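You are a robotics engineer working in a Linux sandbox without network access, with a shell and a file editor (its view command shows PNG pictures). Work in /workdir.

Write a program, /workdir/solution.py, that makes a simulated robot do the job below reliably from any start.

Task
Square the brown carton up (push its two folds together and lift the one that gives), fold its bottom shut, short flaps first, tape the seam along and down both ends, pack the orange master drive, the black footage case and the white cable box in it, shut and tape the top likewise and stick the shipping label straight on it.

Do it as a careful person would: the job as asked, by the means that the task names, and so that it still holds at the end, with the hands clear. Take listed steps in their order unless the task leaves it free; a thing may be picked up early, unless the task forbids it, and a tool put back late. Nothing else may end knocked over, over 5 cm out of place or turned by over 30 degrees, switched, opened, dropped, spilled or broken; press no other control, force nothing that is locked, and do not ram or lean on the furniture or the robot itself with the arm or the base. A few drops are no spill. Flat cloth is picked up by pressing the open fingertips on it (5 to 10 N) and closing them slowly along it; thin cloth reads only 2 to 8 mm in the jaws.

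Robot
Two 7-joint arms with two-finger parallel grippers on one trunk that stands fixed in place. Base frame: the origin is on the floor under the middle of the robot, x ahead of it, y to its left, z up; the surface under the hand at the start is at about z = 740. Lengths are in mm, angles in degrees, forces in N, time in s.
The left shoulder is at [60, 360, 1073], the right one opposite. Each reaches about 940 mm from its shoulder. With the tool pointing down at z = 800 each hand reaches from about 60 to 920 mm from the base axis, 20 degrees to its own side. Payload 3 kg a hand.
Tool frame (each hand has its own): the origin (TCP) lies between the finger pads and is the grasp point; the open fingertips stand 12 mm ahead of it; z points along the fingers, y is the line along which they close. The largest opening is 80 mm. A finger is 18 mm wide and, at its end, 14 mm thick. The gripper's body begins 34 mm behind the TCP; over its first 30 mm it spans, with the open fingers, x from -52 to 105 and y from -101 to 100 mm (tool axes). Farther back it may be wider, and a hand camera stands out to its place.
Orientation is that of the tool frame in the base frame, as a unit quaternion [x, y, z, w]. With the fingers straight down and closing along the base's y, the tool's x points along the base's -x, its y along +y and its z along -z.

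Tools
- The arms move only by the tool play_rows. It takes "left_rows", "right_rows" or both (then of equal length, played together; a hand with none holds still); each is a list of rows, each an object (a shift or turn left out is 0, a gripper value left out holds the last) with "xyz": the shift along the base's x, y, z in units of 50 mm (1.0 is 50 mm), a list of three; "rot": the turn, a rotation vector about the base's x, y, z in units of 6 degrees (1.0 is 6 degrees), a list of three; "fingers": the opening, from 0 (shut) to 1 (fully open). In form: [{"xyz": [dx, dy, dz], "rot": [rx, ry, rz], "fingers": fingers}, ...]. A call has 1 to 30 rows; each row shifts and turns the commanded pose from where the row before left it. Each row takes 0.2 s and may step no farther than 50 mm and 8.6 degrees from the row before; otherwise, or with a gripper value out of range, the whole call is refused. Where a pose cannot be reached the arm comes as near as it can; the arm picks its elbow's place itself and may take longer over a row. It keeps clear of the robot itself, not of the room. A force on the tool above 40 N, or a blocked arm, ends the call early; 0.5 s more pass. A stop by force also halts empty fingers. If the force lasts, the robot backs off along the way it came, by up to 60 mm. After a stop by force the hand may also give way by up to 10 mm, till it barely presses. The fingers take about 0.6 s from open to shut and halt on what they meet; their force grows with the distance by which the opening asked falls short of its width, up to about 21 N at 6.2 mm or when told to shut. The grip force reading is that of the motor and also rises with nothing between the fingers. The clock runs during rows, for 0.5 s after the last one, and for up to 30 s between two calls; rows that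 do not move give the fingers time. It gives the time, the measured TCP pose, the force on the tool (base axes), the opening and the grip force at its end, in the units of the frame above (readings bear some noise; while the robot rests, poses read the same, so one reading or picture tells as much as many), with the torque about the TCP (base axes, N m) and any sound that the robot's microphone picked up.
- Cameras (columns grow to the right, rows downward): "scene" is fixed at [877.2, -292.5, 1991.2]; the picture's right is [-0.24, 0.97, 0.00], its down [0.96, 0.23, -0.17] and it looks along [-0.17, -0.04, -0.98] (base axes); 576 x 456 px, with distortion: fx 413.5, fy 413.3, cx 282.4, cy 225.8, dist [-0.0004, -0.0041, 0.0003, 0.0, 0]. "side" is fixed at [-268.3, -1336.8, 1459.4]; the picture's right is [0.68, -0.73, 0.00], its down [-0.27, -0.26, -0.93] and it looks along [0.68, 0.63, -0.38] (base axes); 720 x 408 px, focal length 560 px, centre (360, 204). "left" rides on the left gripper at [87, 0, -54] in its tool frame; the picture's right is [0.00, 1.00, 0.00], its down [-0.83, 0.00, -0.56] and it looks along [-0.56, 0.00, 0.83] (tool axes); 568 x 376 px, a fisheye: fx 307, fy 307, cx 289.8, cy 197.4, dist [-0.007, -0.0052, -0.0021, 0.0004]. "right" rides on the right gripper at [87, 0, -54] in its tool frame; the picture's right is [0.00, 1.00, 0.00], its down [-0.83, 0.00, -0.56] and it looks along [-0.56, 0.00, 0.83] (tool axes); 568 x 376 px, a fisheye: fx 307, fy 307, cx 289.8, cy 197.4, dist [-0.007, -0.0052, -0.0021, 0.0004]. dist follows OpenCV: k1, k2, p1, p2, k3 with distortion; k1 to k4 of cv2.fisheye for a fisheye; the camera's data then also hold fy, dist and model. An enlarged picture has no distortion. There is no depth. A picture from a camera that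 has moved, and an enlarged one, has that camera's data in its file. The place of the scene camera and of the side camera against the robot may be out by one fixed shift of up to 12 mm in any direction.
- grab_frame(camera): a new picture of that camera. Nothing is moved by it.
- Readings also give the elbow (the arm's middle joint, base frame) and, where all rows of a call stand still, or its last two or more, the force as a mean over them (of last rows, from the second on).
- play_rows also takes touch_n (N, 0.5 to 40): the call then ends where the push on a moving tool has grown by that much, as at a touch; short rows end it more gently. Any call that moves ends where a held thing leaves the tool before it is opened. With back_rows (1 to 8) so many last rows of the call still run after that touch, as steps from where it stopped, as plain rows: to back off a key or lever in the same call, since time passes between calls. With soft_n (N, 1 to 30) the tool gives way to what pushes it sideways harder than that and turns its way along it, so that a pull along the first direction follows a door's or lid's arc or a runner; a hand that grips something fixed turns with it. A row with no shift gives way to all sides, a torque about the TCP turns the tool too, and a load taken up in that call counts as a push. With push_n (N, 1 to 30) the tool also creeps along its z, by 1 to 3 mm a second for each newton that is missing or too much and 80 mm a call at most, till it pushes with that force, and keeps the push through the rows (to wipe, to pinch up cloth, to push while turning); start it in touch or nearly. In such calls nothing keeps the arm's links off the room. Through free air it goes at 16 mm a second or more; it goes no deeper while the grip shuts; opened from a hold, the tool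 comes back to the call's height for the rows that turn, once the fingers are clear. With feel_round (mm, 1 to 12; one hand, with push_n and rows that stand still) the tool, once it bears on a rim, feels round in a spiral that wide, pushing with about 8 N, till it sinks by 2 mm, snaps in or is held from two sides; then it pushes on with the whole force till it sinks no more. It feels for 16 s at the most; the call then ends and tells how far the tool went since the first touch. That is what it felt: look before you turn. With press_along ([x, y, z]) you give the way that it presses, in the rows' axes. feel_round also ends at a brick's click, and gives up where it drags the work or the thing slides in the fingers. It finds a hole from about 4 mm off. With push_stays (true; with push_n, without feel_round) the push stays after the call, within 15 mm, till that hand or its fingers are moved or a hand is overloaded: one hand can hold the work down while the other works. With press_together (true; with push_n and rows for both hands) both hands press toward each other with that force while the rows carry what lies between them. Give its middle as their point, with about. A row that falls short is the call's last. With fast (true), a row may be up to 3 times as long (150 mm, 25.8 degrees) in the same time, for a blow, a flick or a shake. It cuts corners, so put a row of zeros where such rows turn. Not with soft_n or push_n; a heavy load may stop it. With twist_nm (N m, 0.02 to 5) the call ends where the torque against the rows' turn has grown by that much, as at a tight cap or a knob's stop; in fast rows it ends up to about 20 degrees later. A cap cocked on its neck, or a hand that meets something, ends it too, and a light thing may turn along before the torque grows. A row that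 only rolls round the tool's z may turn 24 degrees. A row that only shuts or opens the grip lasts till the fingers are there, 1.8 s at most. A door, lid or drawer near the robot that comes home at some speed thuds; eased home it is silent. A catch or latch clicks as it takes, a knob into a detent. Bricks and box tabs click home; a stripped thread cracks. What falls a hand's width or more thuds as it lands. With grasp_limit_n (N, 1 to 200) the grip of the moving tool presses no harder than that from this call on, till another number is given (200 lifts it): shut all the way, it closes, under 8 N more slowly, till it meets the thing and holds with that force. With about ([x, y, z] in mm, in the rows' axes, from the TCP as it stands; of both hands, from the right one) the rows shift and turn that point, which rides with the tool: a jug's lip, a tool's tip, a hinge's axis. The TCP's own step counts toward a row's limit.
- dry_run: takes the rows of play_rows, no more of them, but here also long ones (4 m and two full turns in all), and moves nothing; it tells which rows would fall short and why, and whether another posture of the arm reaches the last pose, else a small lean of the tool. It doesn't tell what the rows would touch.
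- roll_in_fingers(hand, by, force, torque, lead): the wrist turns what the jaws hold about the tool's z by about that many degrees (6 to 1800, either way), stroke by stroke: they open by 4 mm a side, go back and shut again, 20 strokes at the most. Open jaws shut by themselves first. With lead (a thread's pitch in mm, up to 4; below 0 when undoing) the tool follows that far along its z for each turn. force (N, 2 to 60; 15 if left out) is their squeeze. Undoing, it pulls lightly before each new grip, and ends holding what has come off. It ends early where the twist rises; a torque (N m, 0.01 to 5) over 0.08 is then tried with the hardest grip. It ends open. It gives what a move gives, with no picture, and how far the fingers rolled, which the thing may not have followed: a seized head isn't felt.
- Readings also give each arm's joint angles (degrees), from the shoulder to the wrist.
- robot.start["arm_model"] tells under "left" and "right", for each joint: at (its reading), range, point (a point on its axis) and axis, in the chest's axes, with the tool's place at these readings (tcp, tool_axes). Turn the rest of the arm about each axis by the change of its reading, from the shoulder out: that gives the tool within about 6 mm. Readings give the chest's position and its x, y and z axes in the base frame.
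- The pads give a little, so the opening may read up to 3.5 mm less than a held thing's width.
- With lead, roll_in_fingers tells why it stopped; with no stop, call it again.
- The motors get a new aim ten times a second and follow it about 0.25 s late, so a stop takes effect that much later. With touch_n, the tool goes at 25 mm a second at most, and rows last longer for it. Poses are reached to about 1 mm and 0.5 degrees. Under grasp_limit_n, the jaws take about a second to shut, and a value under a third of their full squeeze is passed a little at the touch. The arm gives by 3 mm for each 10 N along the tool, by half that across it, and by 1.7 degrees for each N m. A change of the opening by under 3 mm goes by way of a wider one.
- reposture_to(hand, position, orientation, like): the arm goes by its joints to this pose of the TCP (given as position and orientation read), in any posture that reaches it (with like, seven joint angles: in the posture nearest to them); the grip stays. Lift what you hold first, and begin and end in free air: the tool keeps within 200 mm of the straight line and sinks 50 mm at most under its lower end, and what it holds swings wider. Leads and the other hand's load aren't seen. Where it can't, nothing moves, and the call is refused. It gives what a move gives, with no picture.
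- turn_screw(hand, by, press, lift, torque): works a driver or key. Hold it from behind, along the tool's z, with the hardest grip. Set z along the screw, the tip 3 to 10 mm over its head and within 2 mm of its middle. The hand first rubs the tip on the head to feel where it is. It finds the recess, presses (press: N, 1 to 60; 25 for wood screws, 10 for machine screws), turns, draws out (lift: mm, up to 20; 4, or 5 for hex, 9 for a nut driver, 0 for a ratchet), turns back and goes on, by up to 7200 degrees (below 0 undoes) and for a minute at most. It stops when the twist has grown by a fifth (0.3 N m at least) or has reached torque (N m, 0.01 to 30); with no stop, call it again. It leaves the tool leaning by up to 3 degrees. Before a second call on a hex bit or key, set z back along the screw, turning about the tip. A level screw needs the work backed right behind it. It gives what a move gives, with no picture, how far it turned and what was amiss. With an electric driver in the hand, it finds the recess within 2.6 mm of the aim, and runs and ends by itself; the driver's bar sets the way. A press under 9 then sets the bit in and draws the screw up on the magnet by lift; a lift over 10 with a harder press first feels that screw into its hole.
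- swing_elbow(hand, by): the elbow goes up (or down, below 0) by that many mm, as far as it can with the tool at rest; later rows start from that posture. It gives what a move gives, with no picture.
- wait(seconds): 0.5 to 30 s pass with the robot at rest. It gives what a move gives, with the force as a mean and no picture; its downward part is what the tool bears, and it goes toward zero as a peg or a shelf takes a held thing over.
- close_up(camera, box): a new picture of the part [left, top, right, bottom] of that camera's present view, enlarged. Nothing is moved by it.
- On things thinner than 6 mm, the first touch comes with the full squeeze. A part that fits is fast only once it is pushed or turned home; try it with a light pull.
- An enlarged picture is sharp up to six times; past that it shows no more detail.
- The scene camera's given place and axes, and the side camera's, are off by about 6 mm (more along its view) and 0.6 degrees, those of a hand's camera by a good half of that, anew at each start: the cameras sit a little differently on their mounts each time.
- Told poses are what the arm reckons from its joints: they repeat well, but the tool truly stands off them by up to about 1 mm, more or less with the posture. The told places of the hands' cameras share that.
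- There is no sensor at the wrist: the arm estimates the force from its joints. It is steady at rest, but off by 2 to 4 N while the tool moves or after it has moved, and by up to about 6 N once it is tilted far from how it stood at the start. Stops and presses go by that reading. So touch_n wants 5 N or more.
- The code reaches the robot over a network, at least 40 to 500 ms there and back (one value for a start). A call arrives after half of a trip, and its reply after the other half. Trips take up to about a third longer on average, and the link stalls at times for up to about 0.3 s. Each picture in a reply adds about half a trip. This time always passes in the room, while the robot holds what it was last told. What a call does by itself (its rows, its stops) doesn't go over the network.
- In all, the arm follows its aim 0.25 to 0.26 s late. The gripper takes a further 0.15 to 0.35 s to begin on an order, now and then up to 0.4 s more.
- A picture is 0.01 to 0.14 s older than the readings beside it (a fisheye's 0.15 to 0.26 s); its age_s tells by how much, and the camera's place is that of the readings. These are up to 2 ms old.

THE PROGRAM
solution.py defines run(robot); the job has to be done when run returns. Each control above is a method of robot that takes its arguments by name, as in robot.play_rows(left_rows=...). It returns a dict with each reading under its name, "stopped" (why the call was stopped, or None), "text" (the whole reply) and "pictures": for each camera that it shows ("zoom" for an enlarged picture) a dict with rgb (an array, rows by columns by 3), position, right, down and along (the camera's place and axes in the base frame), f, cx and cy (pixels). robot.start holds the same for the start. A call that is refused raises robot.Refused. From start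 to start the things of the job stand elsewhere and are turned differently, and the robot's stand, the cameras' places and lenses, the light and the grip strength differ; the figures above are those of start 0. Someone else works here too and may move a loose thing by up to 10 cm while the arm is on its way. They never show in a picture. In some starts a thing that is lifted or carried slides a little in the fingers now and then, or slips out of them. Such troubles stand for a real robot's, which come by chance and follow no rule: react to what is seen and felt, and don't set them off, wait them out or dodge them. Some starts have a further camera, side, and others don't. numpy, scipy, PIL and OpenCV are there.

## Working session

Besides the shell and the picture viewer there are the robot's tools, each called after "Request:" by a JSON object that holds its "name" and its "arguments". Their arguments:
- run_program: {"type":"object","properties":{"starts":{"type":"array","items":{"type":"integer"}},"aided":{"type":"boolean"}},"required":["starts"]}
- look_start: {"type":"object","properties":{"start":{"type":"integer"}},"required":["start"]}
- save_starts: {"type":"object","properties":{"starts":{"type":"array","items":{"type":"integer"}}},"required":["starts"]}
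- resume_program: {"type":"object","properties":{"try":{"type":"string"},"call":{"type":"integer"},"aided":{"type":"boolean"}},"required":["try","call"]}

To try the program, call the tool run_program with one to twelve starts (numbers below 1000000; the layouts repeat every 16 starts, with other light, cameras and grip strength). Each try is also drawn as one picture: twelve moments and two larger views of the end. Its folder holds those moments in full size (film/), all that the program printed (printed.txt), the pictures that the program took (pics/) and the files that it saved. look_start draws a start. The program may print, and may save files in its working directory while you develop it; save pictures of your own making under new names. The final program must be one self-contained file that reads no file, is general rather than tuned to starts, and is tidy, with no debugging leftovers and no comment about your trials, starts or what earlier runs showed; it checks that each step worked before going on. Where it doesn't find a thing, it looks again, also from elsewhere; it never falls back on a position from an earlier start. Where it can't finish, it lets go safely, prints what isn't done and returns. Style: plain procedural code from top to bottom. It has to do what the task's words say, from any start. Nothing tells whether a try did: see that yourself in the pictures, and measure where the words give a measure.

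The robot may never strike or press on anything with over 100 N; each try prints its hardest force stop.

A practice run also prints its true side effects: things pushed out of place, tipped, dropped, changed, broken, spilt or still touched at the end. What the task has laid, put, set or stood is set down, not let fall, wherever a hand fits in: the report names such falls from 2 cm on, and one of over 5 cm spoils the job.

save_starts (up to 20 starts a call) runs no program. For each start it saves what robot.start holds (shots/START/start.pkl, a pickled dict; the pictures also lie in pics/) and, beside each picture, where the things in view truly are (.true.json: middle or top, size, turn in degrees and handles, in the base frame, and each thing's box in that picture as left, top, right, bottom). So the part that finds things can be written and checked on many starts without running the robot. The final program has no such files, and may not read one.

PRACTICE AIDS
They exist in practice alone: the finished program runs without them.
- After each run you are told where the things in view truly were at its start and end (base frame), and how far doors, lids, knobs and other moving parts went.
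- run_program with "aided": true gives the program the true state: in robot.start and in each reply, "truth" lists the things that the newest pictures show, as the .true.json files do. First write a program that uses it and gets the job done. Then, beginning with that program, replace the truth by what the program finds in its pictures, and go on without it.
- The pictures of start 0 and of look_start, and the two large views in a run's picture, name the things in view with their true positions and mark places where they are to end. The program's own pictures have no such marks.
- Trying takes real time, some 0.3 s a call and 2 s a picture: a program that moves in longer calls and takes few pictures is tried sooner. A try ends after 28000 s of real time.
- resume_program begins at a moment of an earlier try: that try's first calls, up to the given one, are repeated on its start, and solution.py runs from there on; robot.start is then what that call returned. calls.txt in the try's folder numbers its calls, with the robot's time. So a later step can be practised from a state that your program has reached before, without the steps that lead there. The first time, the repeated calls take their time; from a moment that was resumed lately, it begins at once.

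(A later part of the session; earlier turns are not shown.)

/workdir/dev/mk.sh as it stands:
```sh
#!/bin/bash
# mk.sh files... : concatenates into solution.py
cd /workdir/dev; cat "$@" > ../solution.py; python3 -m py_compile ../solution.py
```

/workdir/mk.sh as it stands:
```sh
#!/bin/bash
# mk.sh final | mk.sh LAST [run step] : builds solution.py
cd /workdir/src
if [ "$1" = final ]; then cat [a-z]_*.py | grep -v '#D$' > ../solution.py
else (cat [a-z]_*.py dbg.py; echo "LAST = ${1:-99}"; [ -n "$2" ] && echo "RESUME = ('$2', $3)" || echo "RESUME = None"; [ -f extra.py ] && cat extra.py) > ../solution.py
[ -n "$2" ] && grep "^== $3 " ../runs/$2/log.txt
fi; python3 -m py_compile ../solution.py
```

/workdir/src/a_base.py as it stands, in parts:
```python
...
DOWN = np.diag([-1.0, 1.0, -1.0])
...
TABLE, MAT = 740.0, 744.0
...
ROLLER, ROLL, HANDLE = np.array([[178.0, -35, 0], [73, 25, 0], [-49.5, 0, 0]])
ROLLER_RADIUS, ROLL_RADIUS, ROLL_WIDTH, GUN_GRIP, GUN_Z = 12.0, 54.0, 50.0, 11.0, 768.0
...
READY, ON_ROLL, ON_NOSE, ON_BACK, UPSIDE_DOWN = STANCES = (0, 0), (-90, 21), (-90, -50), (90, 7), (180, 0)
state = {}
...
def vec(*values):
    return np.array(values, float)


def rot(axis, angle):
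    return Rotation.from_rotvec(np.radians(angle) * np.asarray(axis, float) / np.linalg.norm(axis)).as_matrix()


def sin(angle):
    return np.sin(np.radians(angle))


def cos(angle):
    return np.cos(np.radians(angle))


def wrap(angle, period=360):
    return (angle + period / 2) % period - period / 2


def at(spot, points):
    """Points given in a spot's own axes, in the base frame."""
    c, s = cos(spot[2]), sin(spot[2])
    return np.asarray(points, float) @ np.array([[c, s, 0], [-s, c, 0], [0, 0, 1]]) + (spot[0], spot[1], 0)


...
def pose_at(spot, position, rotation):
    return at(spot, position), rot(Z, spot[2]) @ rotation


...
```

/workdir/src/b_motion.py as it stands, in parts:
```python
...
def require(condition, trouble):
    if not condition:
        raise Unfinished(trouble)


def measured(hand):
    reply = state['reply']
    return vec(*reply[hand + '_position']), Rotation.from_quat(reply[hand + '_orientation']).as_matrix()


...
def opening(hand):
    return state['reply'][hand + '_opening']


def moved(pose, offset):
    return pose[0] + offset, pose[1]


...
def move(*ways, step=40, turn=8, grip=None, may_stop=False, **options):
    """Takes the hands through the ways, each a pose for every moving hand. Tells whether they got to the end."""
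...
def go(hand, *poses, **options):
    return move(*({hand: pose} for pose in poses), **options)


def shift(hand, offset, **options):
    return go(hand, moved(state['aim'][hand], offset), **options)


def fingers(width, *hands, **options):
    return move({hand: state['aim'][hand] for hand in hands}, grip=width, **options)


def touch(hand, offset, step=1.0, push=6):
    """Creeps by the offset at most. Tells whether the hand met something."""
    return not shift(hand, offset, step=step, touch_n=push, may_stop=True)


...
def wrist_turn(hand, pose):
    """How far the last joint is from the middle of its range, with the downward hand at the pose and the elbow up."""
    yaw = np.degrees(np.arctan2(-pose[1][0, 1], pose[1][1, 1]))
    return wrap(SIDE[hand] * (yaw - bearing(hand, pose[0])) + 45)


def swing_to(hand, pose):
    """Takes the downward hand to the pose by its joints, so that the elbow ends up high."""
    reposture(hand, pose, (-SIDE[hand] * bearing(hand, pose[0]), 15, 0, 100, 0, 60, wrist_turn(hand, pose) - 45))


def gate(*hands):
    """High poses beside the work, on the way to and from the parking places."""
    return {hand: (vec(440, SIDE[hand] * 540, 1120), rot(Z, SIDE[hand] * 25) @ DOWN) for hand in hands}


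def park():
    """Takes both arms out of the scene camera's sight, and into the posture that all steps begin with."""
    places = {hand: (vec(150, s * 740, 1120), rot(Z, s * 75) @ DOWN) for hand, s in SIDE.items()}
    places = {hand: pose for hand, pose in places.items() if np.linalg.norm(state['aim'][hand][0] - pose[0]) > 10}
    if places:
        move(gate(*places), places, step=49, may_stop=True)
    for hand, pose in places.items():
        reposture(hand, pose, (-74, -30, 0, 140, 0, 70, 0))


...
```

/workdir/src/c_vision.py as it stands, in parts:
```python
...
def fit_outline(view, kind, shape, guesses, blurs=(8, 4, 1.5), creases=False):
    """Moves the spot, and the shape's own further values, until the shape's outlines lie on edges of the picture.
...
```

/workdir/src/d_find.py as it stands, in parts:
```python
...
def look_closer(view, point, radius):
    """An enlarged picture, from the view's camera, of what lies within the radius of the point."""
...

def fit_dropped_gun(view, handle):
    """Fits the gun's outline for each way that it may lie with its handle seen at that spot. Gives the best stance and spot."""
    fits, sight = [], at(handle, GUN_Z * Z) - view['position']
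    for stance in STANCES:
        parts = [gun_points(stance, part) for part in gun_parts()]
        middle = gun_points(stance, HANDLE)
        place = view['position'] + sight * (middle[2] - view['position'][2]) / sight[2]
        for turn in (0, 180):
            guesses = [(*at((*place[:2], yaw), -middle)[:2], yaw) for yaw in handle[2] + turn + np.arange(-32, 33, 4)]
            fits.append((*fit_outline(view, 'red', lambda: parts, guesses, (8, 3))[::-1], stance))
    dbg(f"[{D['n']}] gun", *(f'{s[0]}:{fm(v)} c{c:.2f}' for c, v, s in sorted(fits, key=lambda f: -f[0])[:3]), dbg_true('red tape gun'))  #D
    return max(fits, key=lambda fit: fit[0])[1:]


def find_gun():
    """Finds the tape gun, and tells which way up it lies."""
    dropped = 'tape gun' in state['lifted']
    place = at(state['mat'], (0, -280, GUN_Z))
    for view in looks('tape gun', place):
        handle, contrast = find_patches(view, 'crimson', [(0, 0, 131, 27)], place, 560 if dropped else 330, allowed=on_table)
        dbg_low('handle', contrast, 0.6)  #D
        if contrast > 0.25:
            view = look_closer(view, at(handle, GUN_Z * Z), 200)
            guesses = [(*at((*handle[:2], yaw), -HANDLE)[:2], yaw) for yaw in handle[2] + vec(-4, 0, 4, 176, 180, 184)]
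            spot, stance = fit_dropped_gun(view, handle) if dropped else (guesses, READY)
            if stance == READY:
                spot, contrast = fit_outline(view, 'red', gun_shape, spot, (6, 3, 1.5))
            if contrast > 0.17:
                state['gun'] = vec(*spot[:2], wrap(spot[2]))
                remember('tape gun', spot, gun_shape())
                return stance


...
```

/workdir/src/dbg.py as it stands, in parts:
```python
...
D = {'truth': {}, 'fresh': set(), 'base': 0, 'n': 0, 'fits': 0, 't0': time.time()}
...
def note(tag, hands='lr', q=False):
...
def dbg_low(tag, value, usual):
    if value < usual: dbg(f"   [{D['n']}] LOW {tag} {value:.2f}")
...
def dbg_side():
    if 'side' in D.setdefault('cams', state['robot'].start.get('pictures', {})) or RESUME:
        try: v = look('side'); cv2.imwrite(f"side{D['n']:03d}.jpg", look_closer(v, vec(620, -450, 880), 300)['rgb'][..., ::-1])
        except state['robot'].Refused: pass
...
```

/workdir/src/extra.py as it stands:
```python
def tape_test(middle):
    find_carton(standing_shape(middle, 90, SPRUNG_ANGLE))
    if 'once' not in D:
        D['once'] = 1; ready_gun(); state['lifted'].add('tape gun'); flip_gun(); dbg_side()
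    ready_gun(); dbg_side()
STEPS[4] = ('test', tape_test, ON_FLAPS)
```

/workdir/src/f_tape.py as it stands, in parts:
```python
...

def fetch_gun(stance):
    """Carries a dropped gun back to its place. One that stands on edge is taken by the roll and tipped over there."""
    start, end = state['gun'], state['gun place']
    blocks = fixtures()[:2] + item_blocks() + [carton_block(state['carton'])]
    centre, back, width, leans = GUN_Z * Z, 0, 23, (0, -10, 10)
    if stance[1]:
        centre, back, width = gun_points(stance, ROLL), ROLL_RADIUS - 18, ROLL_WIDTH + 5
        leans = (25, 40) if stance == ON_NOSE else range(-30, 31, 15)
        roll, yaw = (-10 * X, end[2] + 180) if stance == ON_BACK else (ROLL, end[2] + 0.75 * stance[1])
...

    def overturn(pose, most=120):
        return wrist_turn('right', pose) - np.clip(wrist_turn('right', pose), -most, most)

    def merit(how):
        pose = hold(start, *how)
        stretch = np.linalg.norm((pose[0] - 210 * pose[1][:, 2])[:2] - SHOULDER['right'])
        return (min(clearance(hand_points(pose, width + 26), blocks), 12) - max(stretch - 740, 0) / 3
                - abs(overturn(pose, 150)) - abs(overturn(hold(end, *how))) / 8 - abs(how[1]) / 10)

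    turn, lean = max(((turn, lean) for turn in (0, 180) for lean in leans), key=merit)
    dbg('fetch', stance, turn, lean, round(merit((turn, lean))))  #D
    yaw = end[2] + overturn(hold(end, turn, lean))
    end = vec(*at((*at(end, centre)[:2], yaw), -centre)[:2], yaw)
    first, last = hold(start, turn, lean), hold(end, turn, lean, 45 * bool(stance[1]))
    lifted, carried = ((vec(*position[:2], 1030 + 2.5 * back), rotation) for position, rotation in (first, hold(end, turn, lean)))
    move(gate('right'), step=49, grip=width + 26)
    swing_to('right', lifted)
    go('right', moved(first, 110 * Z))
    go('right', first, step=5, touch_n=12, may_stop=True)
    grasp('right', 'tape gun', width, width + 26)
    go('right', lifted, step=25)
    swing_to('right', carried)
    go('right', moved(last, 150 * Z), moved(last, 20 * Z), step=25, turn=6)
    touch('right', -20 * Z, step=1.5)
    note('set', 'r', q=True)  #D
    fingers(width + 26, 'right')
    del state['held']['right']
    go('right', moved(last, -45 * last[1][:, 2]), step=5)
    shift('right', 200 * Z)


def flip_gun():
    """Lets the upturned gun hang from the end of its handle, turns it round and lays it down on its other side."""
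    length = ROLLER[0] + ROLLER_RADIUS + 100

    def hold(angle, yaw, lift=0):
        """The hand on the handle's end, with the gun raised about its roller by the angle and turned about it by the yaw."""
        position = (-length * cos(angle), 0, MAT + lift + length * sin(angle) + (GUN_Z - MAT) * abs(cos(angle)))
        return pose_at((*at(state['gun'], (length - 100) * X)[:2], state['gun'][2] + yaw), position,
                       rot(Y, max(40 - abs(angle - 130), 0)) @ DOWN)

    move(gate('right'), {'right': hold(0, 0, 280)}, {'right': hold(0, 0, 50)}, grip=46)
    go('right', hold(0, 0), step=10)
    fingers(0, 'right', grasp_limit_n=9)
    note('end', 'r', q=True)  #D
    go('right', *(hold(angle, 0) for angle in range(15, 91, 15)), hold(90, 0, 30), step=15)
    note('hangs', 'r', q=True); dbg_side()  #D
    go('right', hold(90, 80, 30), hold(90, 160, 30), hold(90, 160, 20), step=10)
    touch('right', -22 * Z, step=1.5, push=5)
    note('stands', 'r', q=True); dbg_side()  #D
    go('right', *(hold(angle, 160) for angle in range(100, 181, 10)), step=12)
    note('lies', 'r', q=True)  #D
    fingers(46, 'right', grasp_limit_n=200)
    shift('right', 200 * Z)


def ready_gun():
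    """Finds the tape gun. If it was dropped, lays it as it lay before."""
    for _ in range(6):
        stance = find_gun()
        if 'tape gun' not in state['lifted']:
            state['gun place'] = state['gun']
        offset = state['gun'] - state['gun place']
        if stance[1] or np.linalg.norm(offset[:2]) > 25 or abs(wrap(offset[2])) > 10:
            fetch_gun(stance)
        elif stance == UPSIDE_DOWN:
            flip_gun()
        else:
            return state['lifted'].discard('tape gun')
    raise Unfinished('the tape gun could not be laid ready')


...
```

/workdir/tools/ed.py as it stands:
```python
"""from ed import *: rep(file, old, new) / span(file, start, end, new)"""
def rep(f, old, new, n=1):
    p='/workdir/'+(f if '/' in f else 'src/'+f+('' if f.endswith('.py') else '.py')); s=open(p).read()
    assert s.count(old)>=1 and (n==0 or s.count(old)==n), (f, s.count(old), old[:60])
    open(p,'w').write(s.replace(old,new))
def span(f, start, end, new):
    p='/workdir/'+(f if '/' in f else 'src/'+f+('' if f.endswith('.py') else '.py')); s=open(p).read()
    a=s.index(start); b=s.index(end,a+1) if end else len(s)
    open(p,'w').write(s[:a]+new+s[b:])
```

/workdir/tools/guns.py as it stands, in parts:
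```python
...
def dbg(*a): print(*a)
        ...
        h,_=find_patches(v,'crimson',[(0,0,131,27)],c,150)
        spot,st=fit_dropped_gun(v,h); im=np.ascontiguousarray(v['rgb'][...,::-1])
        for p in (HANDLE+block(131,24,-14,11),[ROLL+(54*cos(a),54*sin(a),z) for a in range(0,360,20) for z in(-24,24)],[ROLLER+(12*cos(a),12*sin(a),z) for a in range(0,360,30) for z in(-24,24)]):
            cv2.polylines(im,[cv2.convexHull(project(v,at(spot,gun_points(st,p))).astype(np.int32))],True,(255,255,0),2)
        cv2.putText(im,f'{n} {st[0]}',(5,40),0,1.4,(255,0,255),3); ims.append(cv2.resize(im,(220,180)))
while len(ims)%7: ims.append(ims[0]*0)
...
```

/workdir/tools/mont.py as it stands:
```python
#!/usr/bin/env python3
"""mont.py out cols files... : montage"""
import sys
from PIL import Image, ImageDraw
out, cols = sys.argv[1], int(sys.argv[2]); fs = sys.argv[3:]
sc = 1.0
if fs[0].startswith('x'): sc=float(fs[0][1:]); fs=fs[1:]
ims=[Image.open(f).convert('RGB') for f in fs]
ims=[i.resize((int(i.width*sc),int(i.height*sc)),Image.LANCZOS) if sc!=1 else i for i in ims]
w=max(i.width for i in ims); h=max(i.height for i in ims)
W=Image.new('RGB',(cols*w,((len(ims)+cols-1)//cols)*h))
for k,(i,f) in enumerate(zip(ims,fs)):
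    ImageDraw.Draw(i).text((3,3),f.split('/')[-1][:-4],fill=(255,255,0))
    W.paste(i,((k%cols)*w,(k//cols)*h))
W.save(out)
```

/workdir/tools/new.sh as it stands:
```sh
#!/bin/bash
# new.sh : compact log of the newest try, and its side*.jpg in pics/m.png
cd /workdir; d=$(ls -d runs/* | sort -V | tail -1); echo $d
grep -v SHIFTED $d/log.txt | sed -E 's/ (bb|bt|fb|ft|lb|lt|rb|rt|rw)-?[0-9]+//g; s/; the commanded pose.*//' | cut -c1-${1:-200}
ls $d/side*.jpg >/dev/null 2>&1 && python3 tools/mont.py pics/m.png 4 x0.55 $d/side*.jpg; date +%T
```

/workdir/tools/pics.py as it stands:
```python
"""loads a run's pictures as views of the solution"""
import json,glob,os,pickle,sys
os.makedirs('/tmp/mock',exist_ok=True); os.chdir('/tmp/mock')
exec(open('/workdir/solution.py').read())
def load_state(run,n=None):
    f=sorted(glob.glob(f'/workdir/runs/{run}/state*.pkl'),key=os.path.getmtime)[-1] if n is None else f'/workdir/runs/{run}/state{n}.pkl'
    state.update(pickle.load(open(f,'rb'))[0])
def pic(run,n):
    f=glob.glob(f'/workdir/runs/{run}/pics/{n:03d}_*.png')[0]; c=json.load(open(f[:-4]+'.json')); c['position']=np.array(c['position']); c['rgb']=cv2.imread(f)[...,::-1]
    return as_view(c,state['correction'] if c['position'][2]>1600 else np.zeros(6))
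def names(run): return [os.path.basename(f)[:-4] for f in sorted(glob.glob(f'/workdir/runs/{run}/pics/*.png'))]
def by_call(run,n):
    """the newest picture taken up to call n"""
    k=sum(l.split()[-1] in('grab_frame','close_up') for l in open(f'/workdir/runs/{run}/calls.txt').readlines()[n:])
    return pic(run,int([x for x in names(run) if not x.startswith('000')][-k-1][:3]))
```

Request:
{"name": "resume_program", "arguments": {"try": "041_start31", "call": 112, "aided": true}}

```text
start 31: the program ran to its end; ended at 437 s after 108 calls; force stops 0; side effects: none; picture: runs/051_start31/film.png
truly, at the start (base frame, mm): brown carton middle [580.0, -135.0, 746.0], turned -90.0 degrees; orange master drive middle [473.0, 257.0, 755.0], turned 100.0 degrees; brown carton inside top [535.0, -135.0, 832.0], turned -90.0 degrees; black footage case middle [466.0, 38.0, 756.0], turned -88.0 degrees; white cable box middle [635.0, 266.0, 760.0], turned -126.0 degrees; shipping label middle [685.0, 90.0, 819.0], turned -90.0 degrees; brown carton back wall middle [580.0, -305.0, 756.0], turned to 178.0 degrees (shut 90.0, open 0.0); green packing mat middle [595.0, -220.0, 742.0], turned -90.0 degrees; brown carton back bottom flap middle [486.0, -305.0, 756.0], turned to 0.0 degrees (shut 90.0, open 0.0); brown carton right wall middle [580.0, -340.0, 749.0], turned to 2.0 degrees (shut 90.0, open 0.0); brown carton back top flap middle [674.0, -305.0, 756.0], turned to 0.0 degrees (shut 90.0, open 0.0); brown carton right bottom flap middle [490.0, -340.0, 749.0], turned to -0.0 degrees (shut 90.0, open 0.0); brown carton left wall middle [580.0, -100.0, 753.0], turned to 2.0 degrees (shut 90.0, open 0.0); brown carton front bottom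 flap middle [486.0, -135.0, 746.0], turned to 0.0 degrees (shut 90.0, open 0.0); brown carton left bottom flap middle [490.0, -100.0, 753.0], turned to 0.0 degrees (shut 90.0, open 0.0); brown carton front top flap middle [674.0, -135.0, 746.0], turned to 0.0 degrees (shut 90.0, open 0.0)
truly, at the end (base frame, mm): brown carton middle [608.0, -356.0, 880.0], turned 14.0 degrees; orange master drive middle [473.0, 257.0, 755.0], turned 100.0 degrees; black footage case middle [466.0, 38.0, 756.0], turned -88.0 degrees; white cable box middle [635.0, 267.0, 760.0], turned -126.0 degrees; shipping label middle [685.0, 90.0, 819.0], turned -90.0 degrees
truly, parts that move: brown carton back wall turns from 90 (shut) to 0 (open) degrees: 178 at the start, 92.3 to 178 on the way, 92.3 at the end; brown carton back bottom flap turns from 90 (shut) to 0 (open) degrees: 0 at the start, 0 to 47.4 on the way, 47.3 at the end; brown carton right wall turns from 90 (shut) to 0 (open) degrees: 2 at the start, 2 to 2 on the way, 2 at the end; brown carton back top flap turns from 90 (shut) to 0 (open) degrees: 0 at the start, 0 to 1.4 on the way, 1.4 at the end; brown carton right bottom flap turns from 90 (shut) to 0 (open) degrees: -0 at the start, -0 to 91.4 on the way, 91.3 at the end; brown carton left wall turns from 90 (shut) to 0 (open) degrees: 2 at the start, 2 to 87.7 on the way, 87.7 at the end; brown carton front bottom flap turns from 90 (shut) to 0 (open) degrees: 0 at the start, 0 to 47.7 on the way, 47.6 at the end; brown carton left bottom flap turns from 90 (shut) to 0 (open) degrees: 0 at the start, 0 to 90.9 on the way, 90.9 at the end
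Could not test: the tape gun is not in the hand
Could not test: the tape gun is not in the hand
Could not test: the tape gun is not in the hand
Could not test: the tape gun is not in the hand
Could not test: 1.0125 is not a number from 0 to 1
Could not test: 1.0125 is not a number from 0 to 1
Not done: test; turn the carton over; pack the orange master drive; pack the black footage case; pack the white cable box; fold the top shut; tape the top; stick the label on
```

```bash
cd /workdir && tools/new.sh 170
```

```text
runs/051_start31
== 4 test [call 112] t=243.9 real=0
[113] carton 590.2,-273.5,14.1,1.8 c0.28 yaw 14.0 
[117] end |r 473,-612,768 F0,1,0 o22 q-43,26,9,138,-15,17,-32 
[119] hangs |r 757,-556,1063 F-0,0,-3 o22 q-29,35,20,71,-12,76,-21 
[123] stands |r 758,-557,1042 F0,0,-2 o22 q-44,42,43,73,-28,76,-174 
[127] lies |r 470,-512,770 d-1,-0,2 F2,0,7 o23 q-60,27,31,144,-48,19,-156 
   [132] extra {'right hand out of reach, approached as far as the arm can': 'row 10 (row 10: joint 2, 7 at its end (1 is at the shoulder); short by 7.0 mm and 8.0 degree
   [134] LOW handle 0.53
[135] gun 180:572,-527,-9 c0.29 90:569,-526,-5 c0.21 0:565,-554,-26 c0.16 
fetch (180, 0) 0 0 12
[140] grasp |r 572,-526,811 F-1,1,2 
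RETRY [140] Unfinished('the tape gun is not in the hand') require:113 < grasp:232 < fetch_gun:1096 < ready_gun:1141 < tape_test:1722 < succeeds:1589
[140] then |l 150,740,1120 F-0,0,-0 q-75,-30,-1,141,-1,69,-1 |r 572,-526,811 F-1,1,2 q-17,24,-1,129,0,26,-9 
[150] carton 590.2,-273.5,14.1,1.7 c0.28 yaw 14.0 
   [150] LOW handle 0.59
[151] gun 180:579,-506,-15 c0.28 90:576,-510,-16 c0.19 -90:480,-470,158 c0.15 
fetch (180, 0) 0 0 12
[156] grasp |r 579,-506,811 F-0,0,2 
RETRY [156] Unfinished('the tape gun is not in the hand') require:113 < grasp:232 < fetch_gun:1096 < ready_gun:1141 < tape_test:1722 < succeeds:1589
[156] then |l 150,740,1120 F0,-1,-0 q-76,-30,-1,141,-0,69,-1 |r 579,-506,811 F-0,0,2 q-15,25,-1,129,0,26,-1 
[166] carton 590.0,-273.8,14.5,1.9 c0.26 yaw 14.0 
   [166] LOW handle 0.59
[167] gun 180:591,-481,-21 c0.25 90:579,-480,-21 c0.16 -90:583,-479,-22 c0.12 
fetch (180, 0) 0 0 12
[172] grasp |r 590,-481,811 F-2,0,3 
RETRY [172] Unfinished('the tape gun is not in the hand') require:113 < grasp:232 < fetch_gun:1096 < ready_gun:1141 < tape_test:1722 < succeeds:1589
[172] then |l 150,740,1120 F0,-1,1 q-76,-30,-1,141,-0,69,-1 |r 590,-481,811 F-2,0,3 q-12,25,-1,128,1,27,8 
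[182] carton 590.1,-273.8,14.5,2.0 c0.24 yaw 14.0 
   [182] LOW handle 0.46
[183] gun 180:598,-465,-20 c0.22 90:585,-463,-20 c0.14 0:597,-473,-52 c0.11 
fetch (180, 0) 0 10 7
[188] grasp |r 597,-464,812 F-1,0,1 
RETRY [188] Unfinished('the tape gun is not in the hand') require:113 < grasp:232 < fetch_gun:1096 < ready_gun:1141 < tape_test:1722 < succeeds:1589
[188] then |l 150,740,1120 F-0,-0,0 q-76,-30,-1,141,-0,69,-1 |r 597,-464,812 F-1,0,1 q-10,28,-1,120,3,42,6 
[198] carton 590.3,-272.8,14.1,1.9 c0.27 yaw 14.0 
   [198] LOW handle 0.29
[199] gun -90:602,-442,-56 c0.13 0:600,-442,115 c0.09 -90:603,-444,113 c0.09 
fetch (-90, -50) 0 25 10
RETRY [199] Refused('1.0125 is not a number from 0 to 1') _answer:53 < call:67 < call:103 < move:163 < fetch_gun:1092 < ready_gun:1141 < tape_test:1722 < succeeds:1589
[199] then |l 150,740,1120 F1,-1,-1 q-76,-30,-1,141,-0,69,-2 |r 150,-740,1120 F-0,1,1 o30 q-76,-30,-1,141,-1,69,-1  
[209] carton 590.2,-272.8,14.1,1.8 c0.27 yaw 14.0 
   [209] LOW handle 0.29
[210] gun -90:602,-442,-56 c0.13 -90:603,-444,113 c0.09 0:600,-442,115 c0.09 
fetch (-90, -50) 0 25 10
RETRY [210] Refused('1.0125 is not a number from 0 to 1') _answer:53 < call:67 < call:103 < move:163 < fetch_gun:1092 < ready_gun:1141 < tape_test:1722 < succeeds:1589
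[210] then |l 150,740,1121 F-0,-1,0 q-76,-30,-1,141,-0,69,-1 |r 150,-740,1120 F0,-0,0 o60 q-76,-30,-0,141,-0,69,-2  
23:33:52
```

View /workdir/pics/m.png

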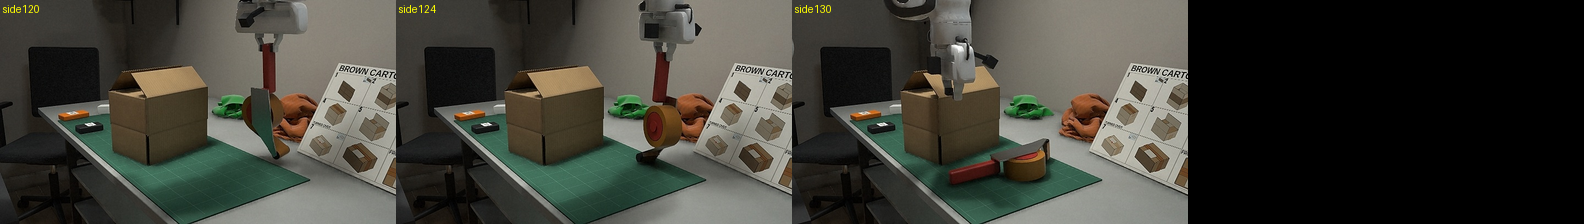

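```bash
cd /workdir && PYTHONPATH=tools:$PYTHONPATH python3 - <<'E'
from ed import *
span('f_tape', "def flip_gun", "def ready_gun", '''def flip_gun():
    """Lets the upturned gun hang from the end of its handle, turns it round and lays it down on its other side."""
    length, start, place = ROLLER[0] + ROLLER_RADIUS + 100, state['gun'], state['gun place']

    def hold(spot, turn, angle=0):
        """The hand on the handle's end, with the gun raised about its roller by the angle."""
        position = (length * (1 - cos(angle)) - 100, 0, MAT + length * sin(angle) + (GUN_Z + 2 - MAT) * cos(angle))
        return pose_at(spot, position, rot(Y, min(abs(angle - 50) - 40, 0)) @ rot(Z, turn) @ DOWN)

    turn = 0 if overturn(hold(start, 180), 140) else 180
    end = vec(min(place[0], 565), place[1], place[2] if turn else -10)
    first, upright = hold(start, turn), hold(end, 180 - turn, 90)
    move(gate('right'), step=49, grip=46)
    swing_to('right', moved(first, 260 * Z))
    feel_down_to(first)
    fingers(0, 'right', grasp_limit_n=9)
    note('end', 'r', q=True)  #D
    require(opening('right') > 15, 'the tape gun is not in the hand')
    go('right', (at(start, (-40, 0, MAT + length + 40)), first[1]), step=15)
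    note('hangs', 'r', q=True); dbg_side()  #D
    swing_to('right', moved(upright, 40 * Z))
    touch('right', -45 * Z, step=2, push=5)
    note('stands', 'r', q=True); dbg_side()  #D
    go('right', *(hold(end, 180 - turn, angle) for angle in range(80, -1, -10)), step=12)
    note('lies', 'r', q=True)  #D
    fingers(46, 'right', grasp_limit_n=200)
    shift('right', 260 * Z)


''')
rep('f_tape', '''    def overturn(pose, most=120):
        return wrist_turn('right', pose) - np.clip(wrist_turn('right', pose), -most, most)

''', '')
rep('f_tape', 'def fetch_gun(stance):', '''def overturn(pose, most=120):
    """By how much the pose would take the right hand's last joint more than so far from its middle."""
    return wrist_turn('right', pose) - np.clip(wrist_turn('right', pose), -most, most)


def feel_down_to(pose):
    go('right', moved(pose, 110 * Z))
    touch('right', -110 * Z, step=5, push=12)
    require(measured('right')[0][2] - pose[0][2] < 10, 'the hand met something on its way to the tape gun')


def fetch_gun(stance):''')
rep('f_tape', '''    go('right', moved(first, 110 * Z))
    go('right', first, step=5, touch_n=12, may_stop=True)
''', '''    feel_down_to(first)
''')
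rep('f_tape', "width + 26", "width + 25", 0)
rep('f_tape', '''    go('right', moved(last, -45 * last[1][:, 2]), step=5)
    shift('right', 200 * Z)''', '''    go('right', moved(last, -45 * last[1][:, 2]), step=5)
    shift('right', 200 * Z, may_stop=True)''')
rep('f_tape', '''        if stance[1] or np.linalg.norm(offset[:2]) > 25 or abs(wrap(offset[2])) > 10:
            fetch_gun(stance)
        elif stance == UPSIDE_DOWN:
            flip_gun()
''', '''        if stance == UPSIDE_DOWN:
            flip_gun()
        elif stance != READY or np.linalg.norm(offset[:2]) > 25 or abs(wrap(offset[2])) > 10:
            fetch_gun(stance)
''')
rep('b_motion', '''    if places:
        move(gate(*places)''', '''    for hand, pose in gate(*places).items():
        if state['reply'][hand + '_joint angles'][6] < -120:
            swing_to(hand, pose)
    if places:
        move(gate(*places)''')
E
./mk.sh 4 041_start31 4; sed -i 's/(220,180)/(330,270)/; s/%7/%4/; s/i+7/i+4/; s/,7)\]/,4)]/' tools/guns.py; python3 tools/guns.py 050_start31 051_start31 >/dev/null
```

```text
== 4 tape the bottom [call 112] t=243.9 real=249
```

View /workdir/pics/m.png

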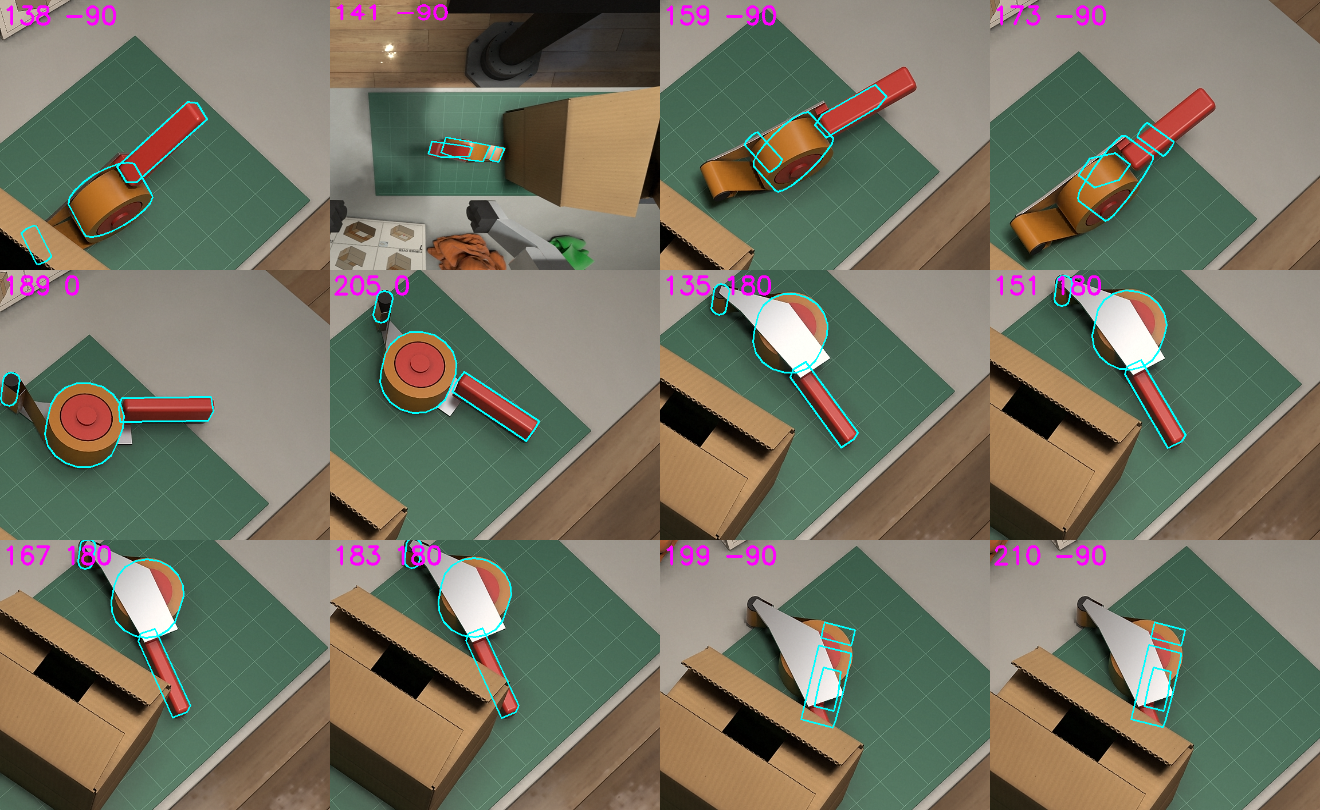

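```bash
cd /workdir && PYTHONPATH=tools:$PYTHONPATH python3 - <<'E'
from ed import *
rep('d_find', '''            guesses = [(*at((*place[:2], yaw), -middle)[:2], yaw) for yaw in handle[2] + turn + np.arange(-32, 33, 4)]
''', '''            guesses = [(*at((*place[:2], yaw), (x, y, 0) - middle)[:2], yaw)
                       for yaw in handle[2] + turn + np.arange(-32, 33, 8) for x in (-30, -15, 0, 15, 30) for y in (-10, 0, 10)]
''')
rep('d_find', "Gives the best stance and spot.", "Gives contrast, spot and stance.")
rep('d_find', "return max(fits, key=lambda fit: fit[0])[1:]", "return max(fits, key=lambda fit: fit[0])")
span('d_find', "            view = look_closer(view, at(handle, GUN_Z * Z), 200)", "                state['gun'] = vec(", '''            view = look_closer(view, at(handle, GUN_Z * Z), 240 if dropped else 200)
            contrast, spot, stance = fit_gun(view, handle, STANCES if dropped else [READY])
            if contrast > 0.19:
                if stance == READY:
                    spot = fit_outline(view, 'red', gun_shape, spot, (3, 1.5))[0]
''')
rep('d_find', "def fit_dropped_gun(view, handle):", "def fit_gun(view, handle, stances):")
rep('d_find', "    for stance in STANCES:", "    for stance in stances:")
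rep('d_find', "for each way that it may lie with its handle seen at that spot. Gives contrast", "in each stance, from where its handle shows. Gives the best contrast")
rep('d_find', "    dbg(f\"[{D['n']}] gun\"", "    if len(stances) > 1 or max(f[0] for f in fits) < .27: dbg(f\"[{D['n']}] gun\"")
rep('d_find', "dbg_low('handle', contrast, 0.6)", "dbg_low('handle', contrast, 0.45)")
rep('tools/guns.py', "spot,st=fit_dropped_gun(v,h)", "_,spot,st=fit_gun(v,h,STANCES)")
E
./mk.sh 4 041_start31 4;  python3 tools/guns.py 050_start31 | cut -c1-120
```

```text
== 4 tape the bottom [call 112] t=243.9 real=249
[050_start31 138 was 0:617,-532,85] gun -90:582,-479,74 c0.30 -90:585,-524,-73 c0.21 -90:601,-504,96 c0.19 
[050_start31 141 was 90:595,-423,96] gun -90:576,-475,78 c0.30 -90:579,-520,-85 c0.15 90:594,-441,98 c0.12 
[050_start31 159 was 180:544,-544,102] gun -90:566,-492,-86 c0.22 -90:558,-606,87 c0.21 90:559,-622,89 c0.18 
[050_start31 173 was -90:585,-616,88] gun -90:564,-556,70 c0.30 -90:577,-493,-80 c0.22 -90:582,-605,94 c0.20 
[050_start31 189 was 0:636,-648,49] gun 0:638,-644,50 c0.33 -90:626,-623,67 c0.23 -90:630,-550,10 c0.22 
[050_start31 205 was 0:574,-598,11] gun 0:576,-597,12 c0.33 -90:566,-579,25 c0.26 180:566,-570,29 c0.20 
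```

Request:
{"name": "resume_program", "arguments": {"try": "041_start31", "call": 112, "aided": true}}

```text
start 31: the program ran to its end; ended at 437 s after 110 calls; force stops 0; side effects: none; picture: runs/052_start31/film.png
truly, at the start (base frame, mm): brown carton middle [580.0, -135.0, 746.0], turned -90.0 degrees; orange master drive middle [473.0, 257.0, 755.0], turned 100.0 degrees; brown carton inside top [535.0, -135.0, 832.0], turned -90.0 degrees; black footage case middle [466.0, 38.0, 756.0], turned -88.0 degrees; white cable box middle [635.0, 266.0, 760.0], turned -126.0 degrees; shipping label middle [685.0, 90.0, 819.0], turned -90.0 degrees; brown carton back wall middle [580.0, -305.0, 756.0], turned to 178.0 degrees (shut 90.0, open 0.0); green packing mat middle [595.0, -220.0, 742.0], turned -90.0 degrees; brown carton back bottom flap middle [486.0, -305.0, 756.0], turned to 0.0 degrees (shut 90.0, open 0.0); brown carton right wall middle [580.0, -340.0, 749.0], turned to 2.0 degrees (shut 90.0, open 0.0); brown carton back top flap middle [674.0, -305.0, 756.0], turned to 0.0 degrees (shut 90.0, open 0.0); brown carton right bottom flap middle [490.0, -340.0, 749.0], turned to -0.0 degrees (shut 90.0, open 0.0); brown carton left wall middle [580.0, -100.0, 753.0], turned to 2.0 degrees (shut 90.0, open 0.0); brown carton front bottom flap middle [486.0, -135.0, 746.0], turned to 0.0 degrees (shut 90.0, open 0.0); brown carton left bottom flap middle [490.0, -100.0, 753.0], turned to 0.0 degrees (shut 90.0, open 0.0); brown carton front top flap middle [674.0, -135.0, 746.0], turned to 0.0 degrees (shut 90.0, open 0.0)
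truly, at the end (base frame, mm): brown carton middle [608.0, -357.0, 880.0], turned 14.0 degrees; orange master drive middle [473.0, 257.0, 755.0], turned 100.0 degrees; black footage case middle [466.0, 38.0, 756.0], turned -88.0 degrees; white cable box middle [635.0, 267.0, 760.0], turned -126.0 degrees; shipping label middle [685.0, 90.0, 819.0], turned -90.0 degrees
truly, parts that move: brown carton back wall turns from 90 (shut) to 0 (open) degrees: 178 at the start, 92.3 to 178 on the way, 92.3 at the end; brown carton back bottom flap turns from 90 (shut) to 0 (open) degrees: 0 at the start, 0 to 47.4 on the way, 47.4 at the end; brown carton right wall turns from 90 (shut) to 0 (open) degrees: 2 at the start, 2 to 87.7 on the way, 87.7 at the end; brown carton back top flap turns from 90 (shut) to 0 (open) degrees: 0 at the start, 0 to 1.4 on the way, 1.4 at the end; brown carton right bottom flap turns from 90 (shut) to 0 (open) degrees: -0 at the start, -0 to 91.4 on the way, 91.3 at the end; brown carton left wall turns from 90 (shut) to 0 (open) degrees: 2 at the start, 2 to 87.7 on the way, 87.7 at the end; brown carton front bottom flap turns from 90 (shut) to 0 (open) degrees: 0 at the start, 0 to 47.7 on the way, 47.6 at the end; brown carton left bottom flap turns from 90 (shut) to 0 (open) degrees: 0 at the start, 0 to 90.9 on the way, 90.9 at the end
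Could not test: stopped in row 21 (right hand): the held thing left the tool; the commanded pose is now the measured one
Could not test: the tape gun is not to be seen
Could not test: the tape gun is not to be seen
Could not test: the tape gun is not to be seen
Could not test: the tape gun is not to be seen
Could not test: the tape gun is not to be seen
Not done: test; turn the carton over; pack the orange master drive; pack the black footage case; pack the white cable box; fold the top shut; tape the top; stick the label on
```

```bash
cd /workdir && tools/new.sh 170
```

```text
runs/052_start31
== 4 test [call 112] t=243.9 real=0
[113] carton 590.2,-273.5,14.1,1.8 c0.28 yaw 14.0 
[119] end |r 473,-612,770 F1,0,1 o22 q-31,25,-1,139,1,16,-43 
[120] hangs |r 532,-601,1074 F1,0,-4 o22 q-27,-3,0,122,0,62,-38 
[124] stands |r 752,-626,1044 F1,-0,-2 o22 q-35,40,22,66,-14,76,-184 
[128] lies |r 467,-576,773 d0,0,3 F-1,1,10 o22 q-66,28,31,140,-45,21,-166 
[137] gun 180:572,-593,-11 c0.29 90:569,-593,-7 c0.23 -90:471,-562,159 c0.16 
[142] end |r 474,-573,770 F1,2,-0 o22 q-26,24,-1,142,1,14,-17 
   [143] STOP stopped in row 21 (right hand): the held thing left the tool
RETRY [143] Unfinished('stopped in row 21 (right hand): the held thing left the tool
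[143] then |l 150,740,1120 F0,1,1 q-75,-30,-1,141,-1,69,-1 |r 531,-585,1062 F0,-0,0 o12 q-23,-4,-2,125,-0,59,-15 
[153] carton 590.2,-273.5,14.1,1.7 c0.28 yaw 14.0 
   [153] LOW handle 0.25
   LOOK AGAIN tape gun
   [155] LOW handle 0.11
   LOOK AGAIN tape gun
   [157] LOW handle 0.09
RETRY [157] Unfinished('the tape gun is not to be seen') looks:476 < find_gun:569 < ready_gun:1150 < tape_test:1736 < succeeds:1603
[157] then |l 150,740,1120 F-0,-0,0 q-76,-30,-0,141,-0,69,-2 |r 593,-411,1129 d-2,-1,-1 F1,1,-0 q-38,11,37,96,-7,95,-0 
[167] carton 590.2,-273.5,14.1,1.7 c0.28 yaw 14.0 
   [167] LOW handle 0.26
[168] gun -90:366,-520,-57 c0.15 0:425,-600,-22 c0.13 180:424,-598,-22 c0.13 
   LOOK AGAIN tape gun
   [170] LOW handle 0.11
   LOOK AGAIN tape gun
   [172] LOW handle 0.09
RETRY [172] Unfinished('the tape gun is not to be seen') looks:476 < find_gun:569 < ready_gun:1150 < tape_test:1736 < succeeds:1603
[172] then |l 150,740,1120 F-0,-1,0 q-75,-30,-1,141,-1,69,-1 |r 592,-410,1130 d-2,-0,-0 F1,2,-0 q-38,11,36,96,-7,96,-0 
[182] carton 590.1,-273.5,14.1,1.7 c0.28 yaw 14.0 
   [182] LOW handle 0.23
   LOOK AGAIN tape gun
   [184] LOW handle 0.11
   LOOK AGAIN tape gun
   [186] LOW handle 0.09
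RETRY [186] Unfinished('the tape gun is not to be seen') looks:476 < find_gun:569 < ready_gun:1150 < tape_test:1736 < succeeds:1603
[186] then |l 149,740,1120 F-1,-0,1 q-75,-30,-2,141,-1,69,-1 |r 593,-410,1131 F-0,1,2 q-37,11,36,95,-7,96,-0 
[196] carton 590.2,-273.5,14.1,1.7 c0.28 yaw 14.0 
   [196] LOW handle 0.24
   LOOK AGAIN tape gun
   [198] LOW handle 0.12
   LOOK AGAIN tape gun
   [200] LOW handle 0.09
RETRY [200] Unfinished('the tape gun is not to be seen') looks:476 < find_gun:569 < ready_gun:1150 < tape_test:1736 < succeeds:1603
[200] then |l 150,740,1120 F0,0,0 q-76,-30,-1,141,-0,69,-1 |r 594,-410,1130 F1,0,0 q-38,11,37,95,-7,96,0 
[210] carton 590.2,-273.5,14.1,1.6 c0.28 yaw 14.0 
   [210] LOW handle 0.23
   LOOK AGAIN tape gun
   [212] LOW handle 0.12
   LOOK AGAIN tape gun
   [214] LOW handle 0.10
RETRY [214] Unfinished('the tape gun is not to be seen') looks:476 < find_gun:569 < ready_gun:1150 < tape_test:1736 < succeeds:1603
[214] then |l 150,740,1120 F-0,0,-0 q-75,-30,-1,141,-1,69,-1 |r 594,-410,1131 F0,2,-0 q-38,11,37,95,-7,96,0 
23:38:35
```

```bash
cd /workdir && ls src tools dev && wc -l src/*.py && cat mk.sh && cat src/z_run.py
```

```text
dev:
e1.py
e2.py
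extra_drop.py
f0.py
g0.py
lib0.py
mk.sh

src:
a_base.py
b_motion.py
c_vision.py
d_find.py
dbg.py
e_carton.py
extra.py
f_tape.py
g_pack.py
h_label.py
z_run.py

tools:
cam.py
caps.py
ed.py
ends.py
faces.py
guns.py
kin.py
last.sh
layouts.py
log.sh
mock.py
mont.py
new.sh
pairs.py
pics.py
plan_plot.py
refit.py
seams.py
spots.py
spots2.py
spots3.py
sum.sh
v1.py
v2.py
wrist.py
   98 src/a_base.py
  171 src/b_motion.py
  172 src/c_vision.py
  325 src/d_find.py
  104 src/dbg.py
  293 src/e_carton.py
    6 src/extra.py
  230 src/f_tape.py
  181 src/g_pack.py
  105 src/h_label.py
   50 src/z_run.py
 1735 total
#!/bin/bash
# mk.sh final | mk.sh LAST [run step] : builds solution.py
cd /workdir/src
if [ "$1" = final ]; then cat [a-z]_*.py | grep -v '#D$' > ../solution.py
else (cat [a-z]_*.py dbg.py; echo "LAST = ${1:-99}"; [ -n "$2" ] && echo "RESUME = ('$2', $3)" || echo "RESUME = None"; [ -f extra.py ] && cat extra.py) > ../solution.py
[ -n "$2" ] && grep "^== $3 " ../runs/$2/log.txt
fi; python3 -m py_compile ../solution.py

# ---------------------------------------------------------------- the job

def look_round():
    park()
    find_mat()
    calibrate()
    park()
    find_mat()


STEPS = [
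    ('look round', look_round),
    ('square the carton up', square_up),
    ('stand the carton bottom up', stand_bottom_up),
    ('fold the bottom shut', fold_shut, ON_FLAPS),
    ('tape the bottom', tape_seam, ON_FLAPS),
    ('turn the carton over', turn_over),
    *((f'pack the {name}', pack_item, name) for name in ITEMS),
    ('fold the top shut', fold_shut, ON_BOTTOM),
    ('tape the top', tape_seam, ON_BOTTOM),
    ('stick the label on', stick_label),
]


def succeeds(name, step, *arguments):
    try:
        step(*arguments)
    except (Unfinished, state['robot'].Refused) as trouble:
        print(f'Could not {name}: {trouble}')
        dbg_crash('RETRY')  #D
        return False
    except Exception:  #D
        dbg_crash('CRASH')  #D
        raise  #D
    return True


def run(robot):
    state.update(robot=robot, reply=robot.start, heard='', correction=np.zeros(6), items=dict.fromkeys(ITEMS),
                 views={}, seen={}, prints={}, held={}, lifted=set(), doubted=np.zeros(3), contents=vec(700, 0))
    state['aim'] = {hand: measured(hand) for hand in SIDE}
    for number, step in enumerate(STEPS):
        if not dbg_step(number, step[0]): continue  #D
        failures, state['begun'] = 0, set()
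        while not succeeds(*step):
            failures += 1
            if not succeeds('let go', let_go) or failures == 6:
                print('Not done: ' + '; '.join(name for name, *_ in STEPS[number:]))
                return
```

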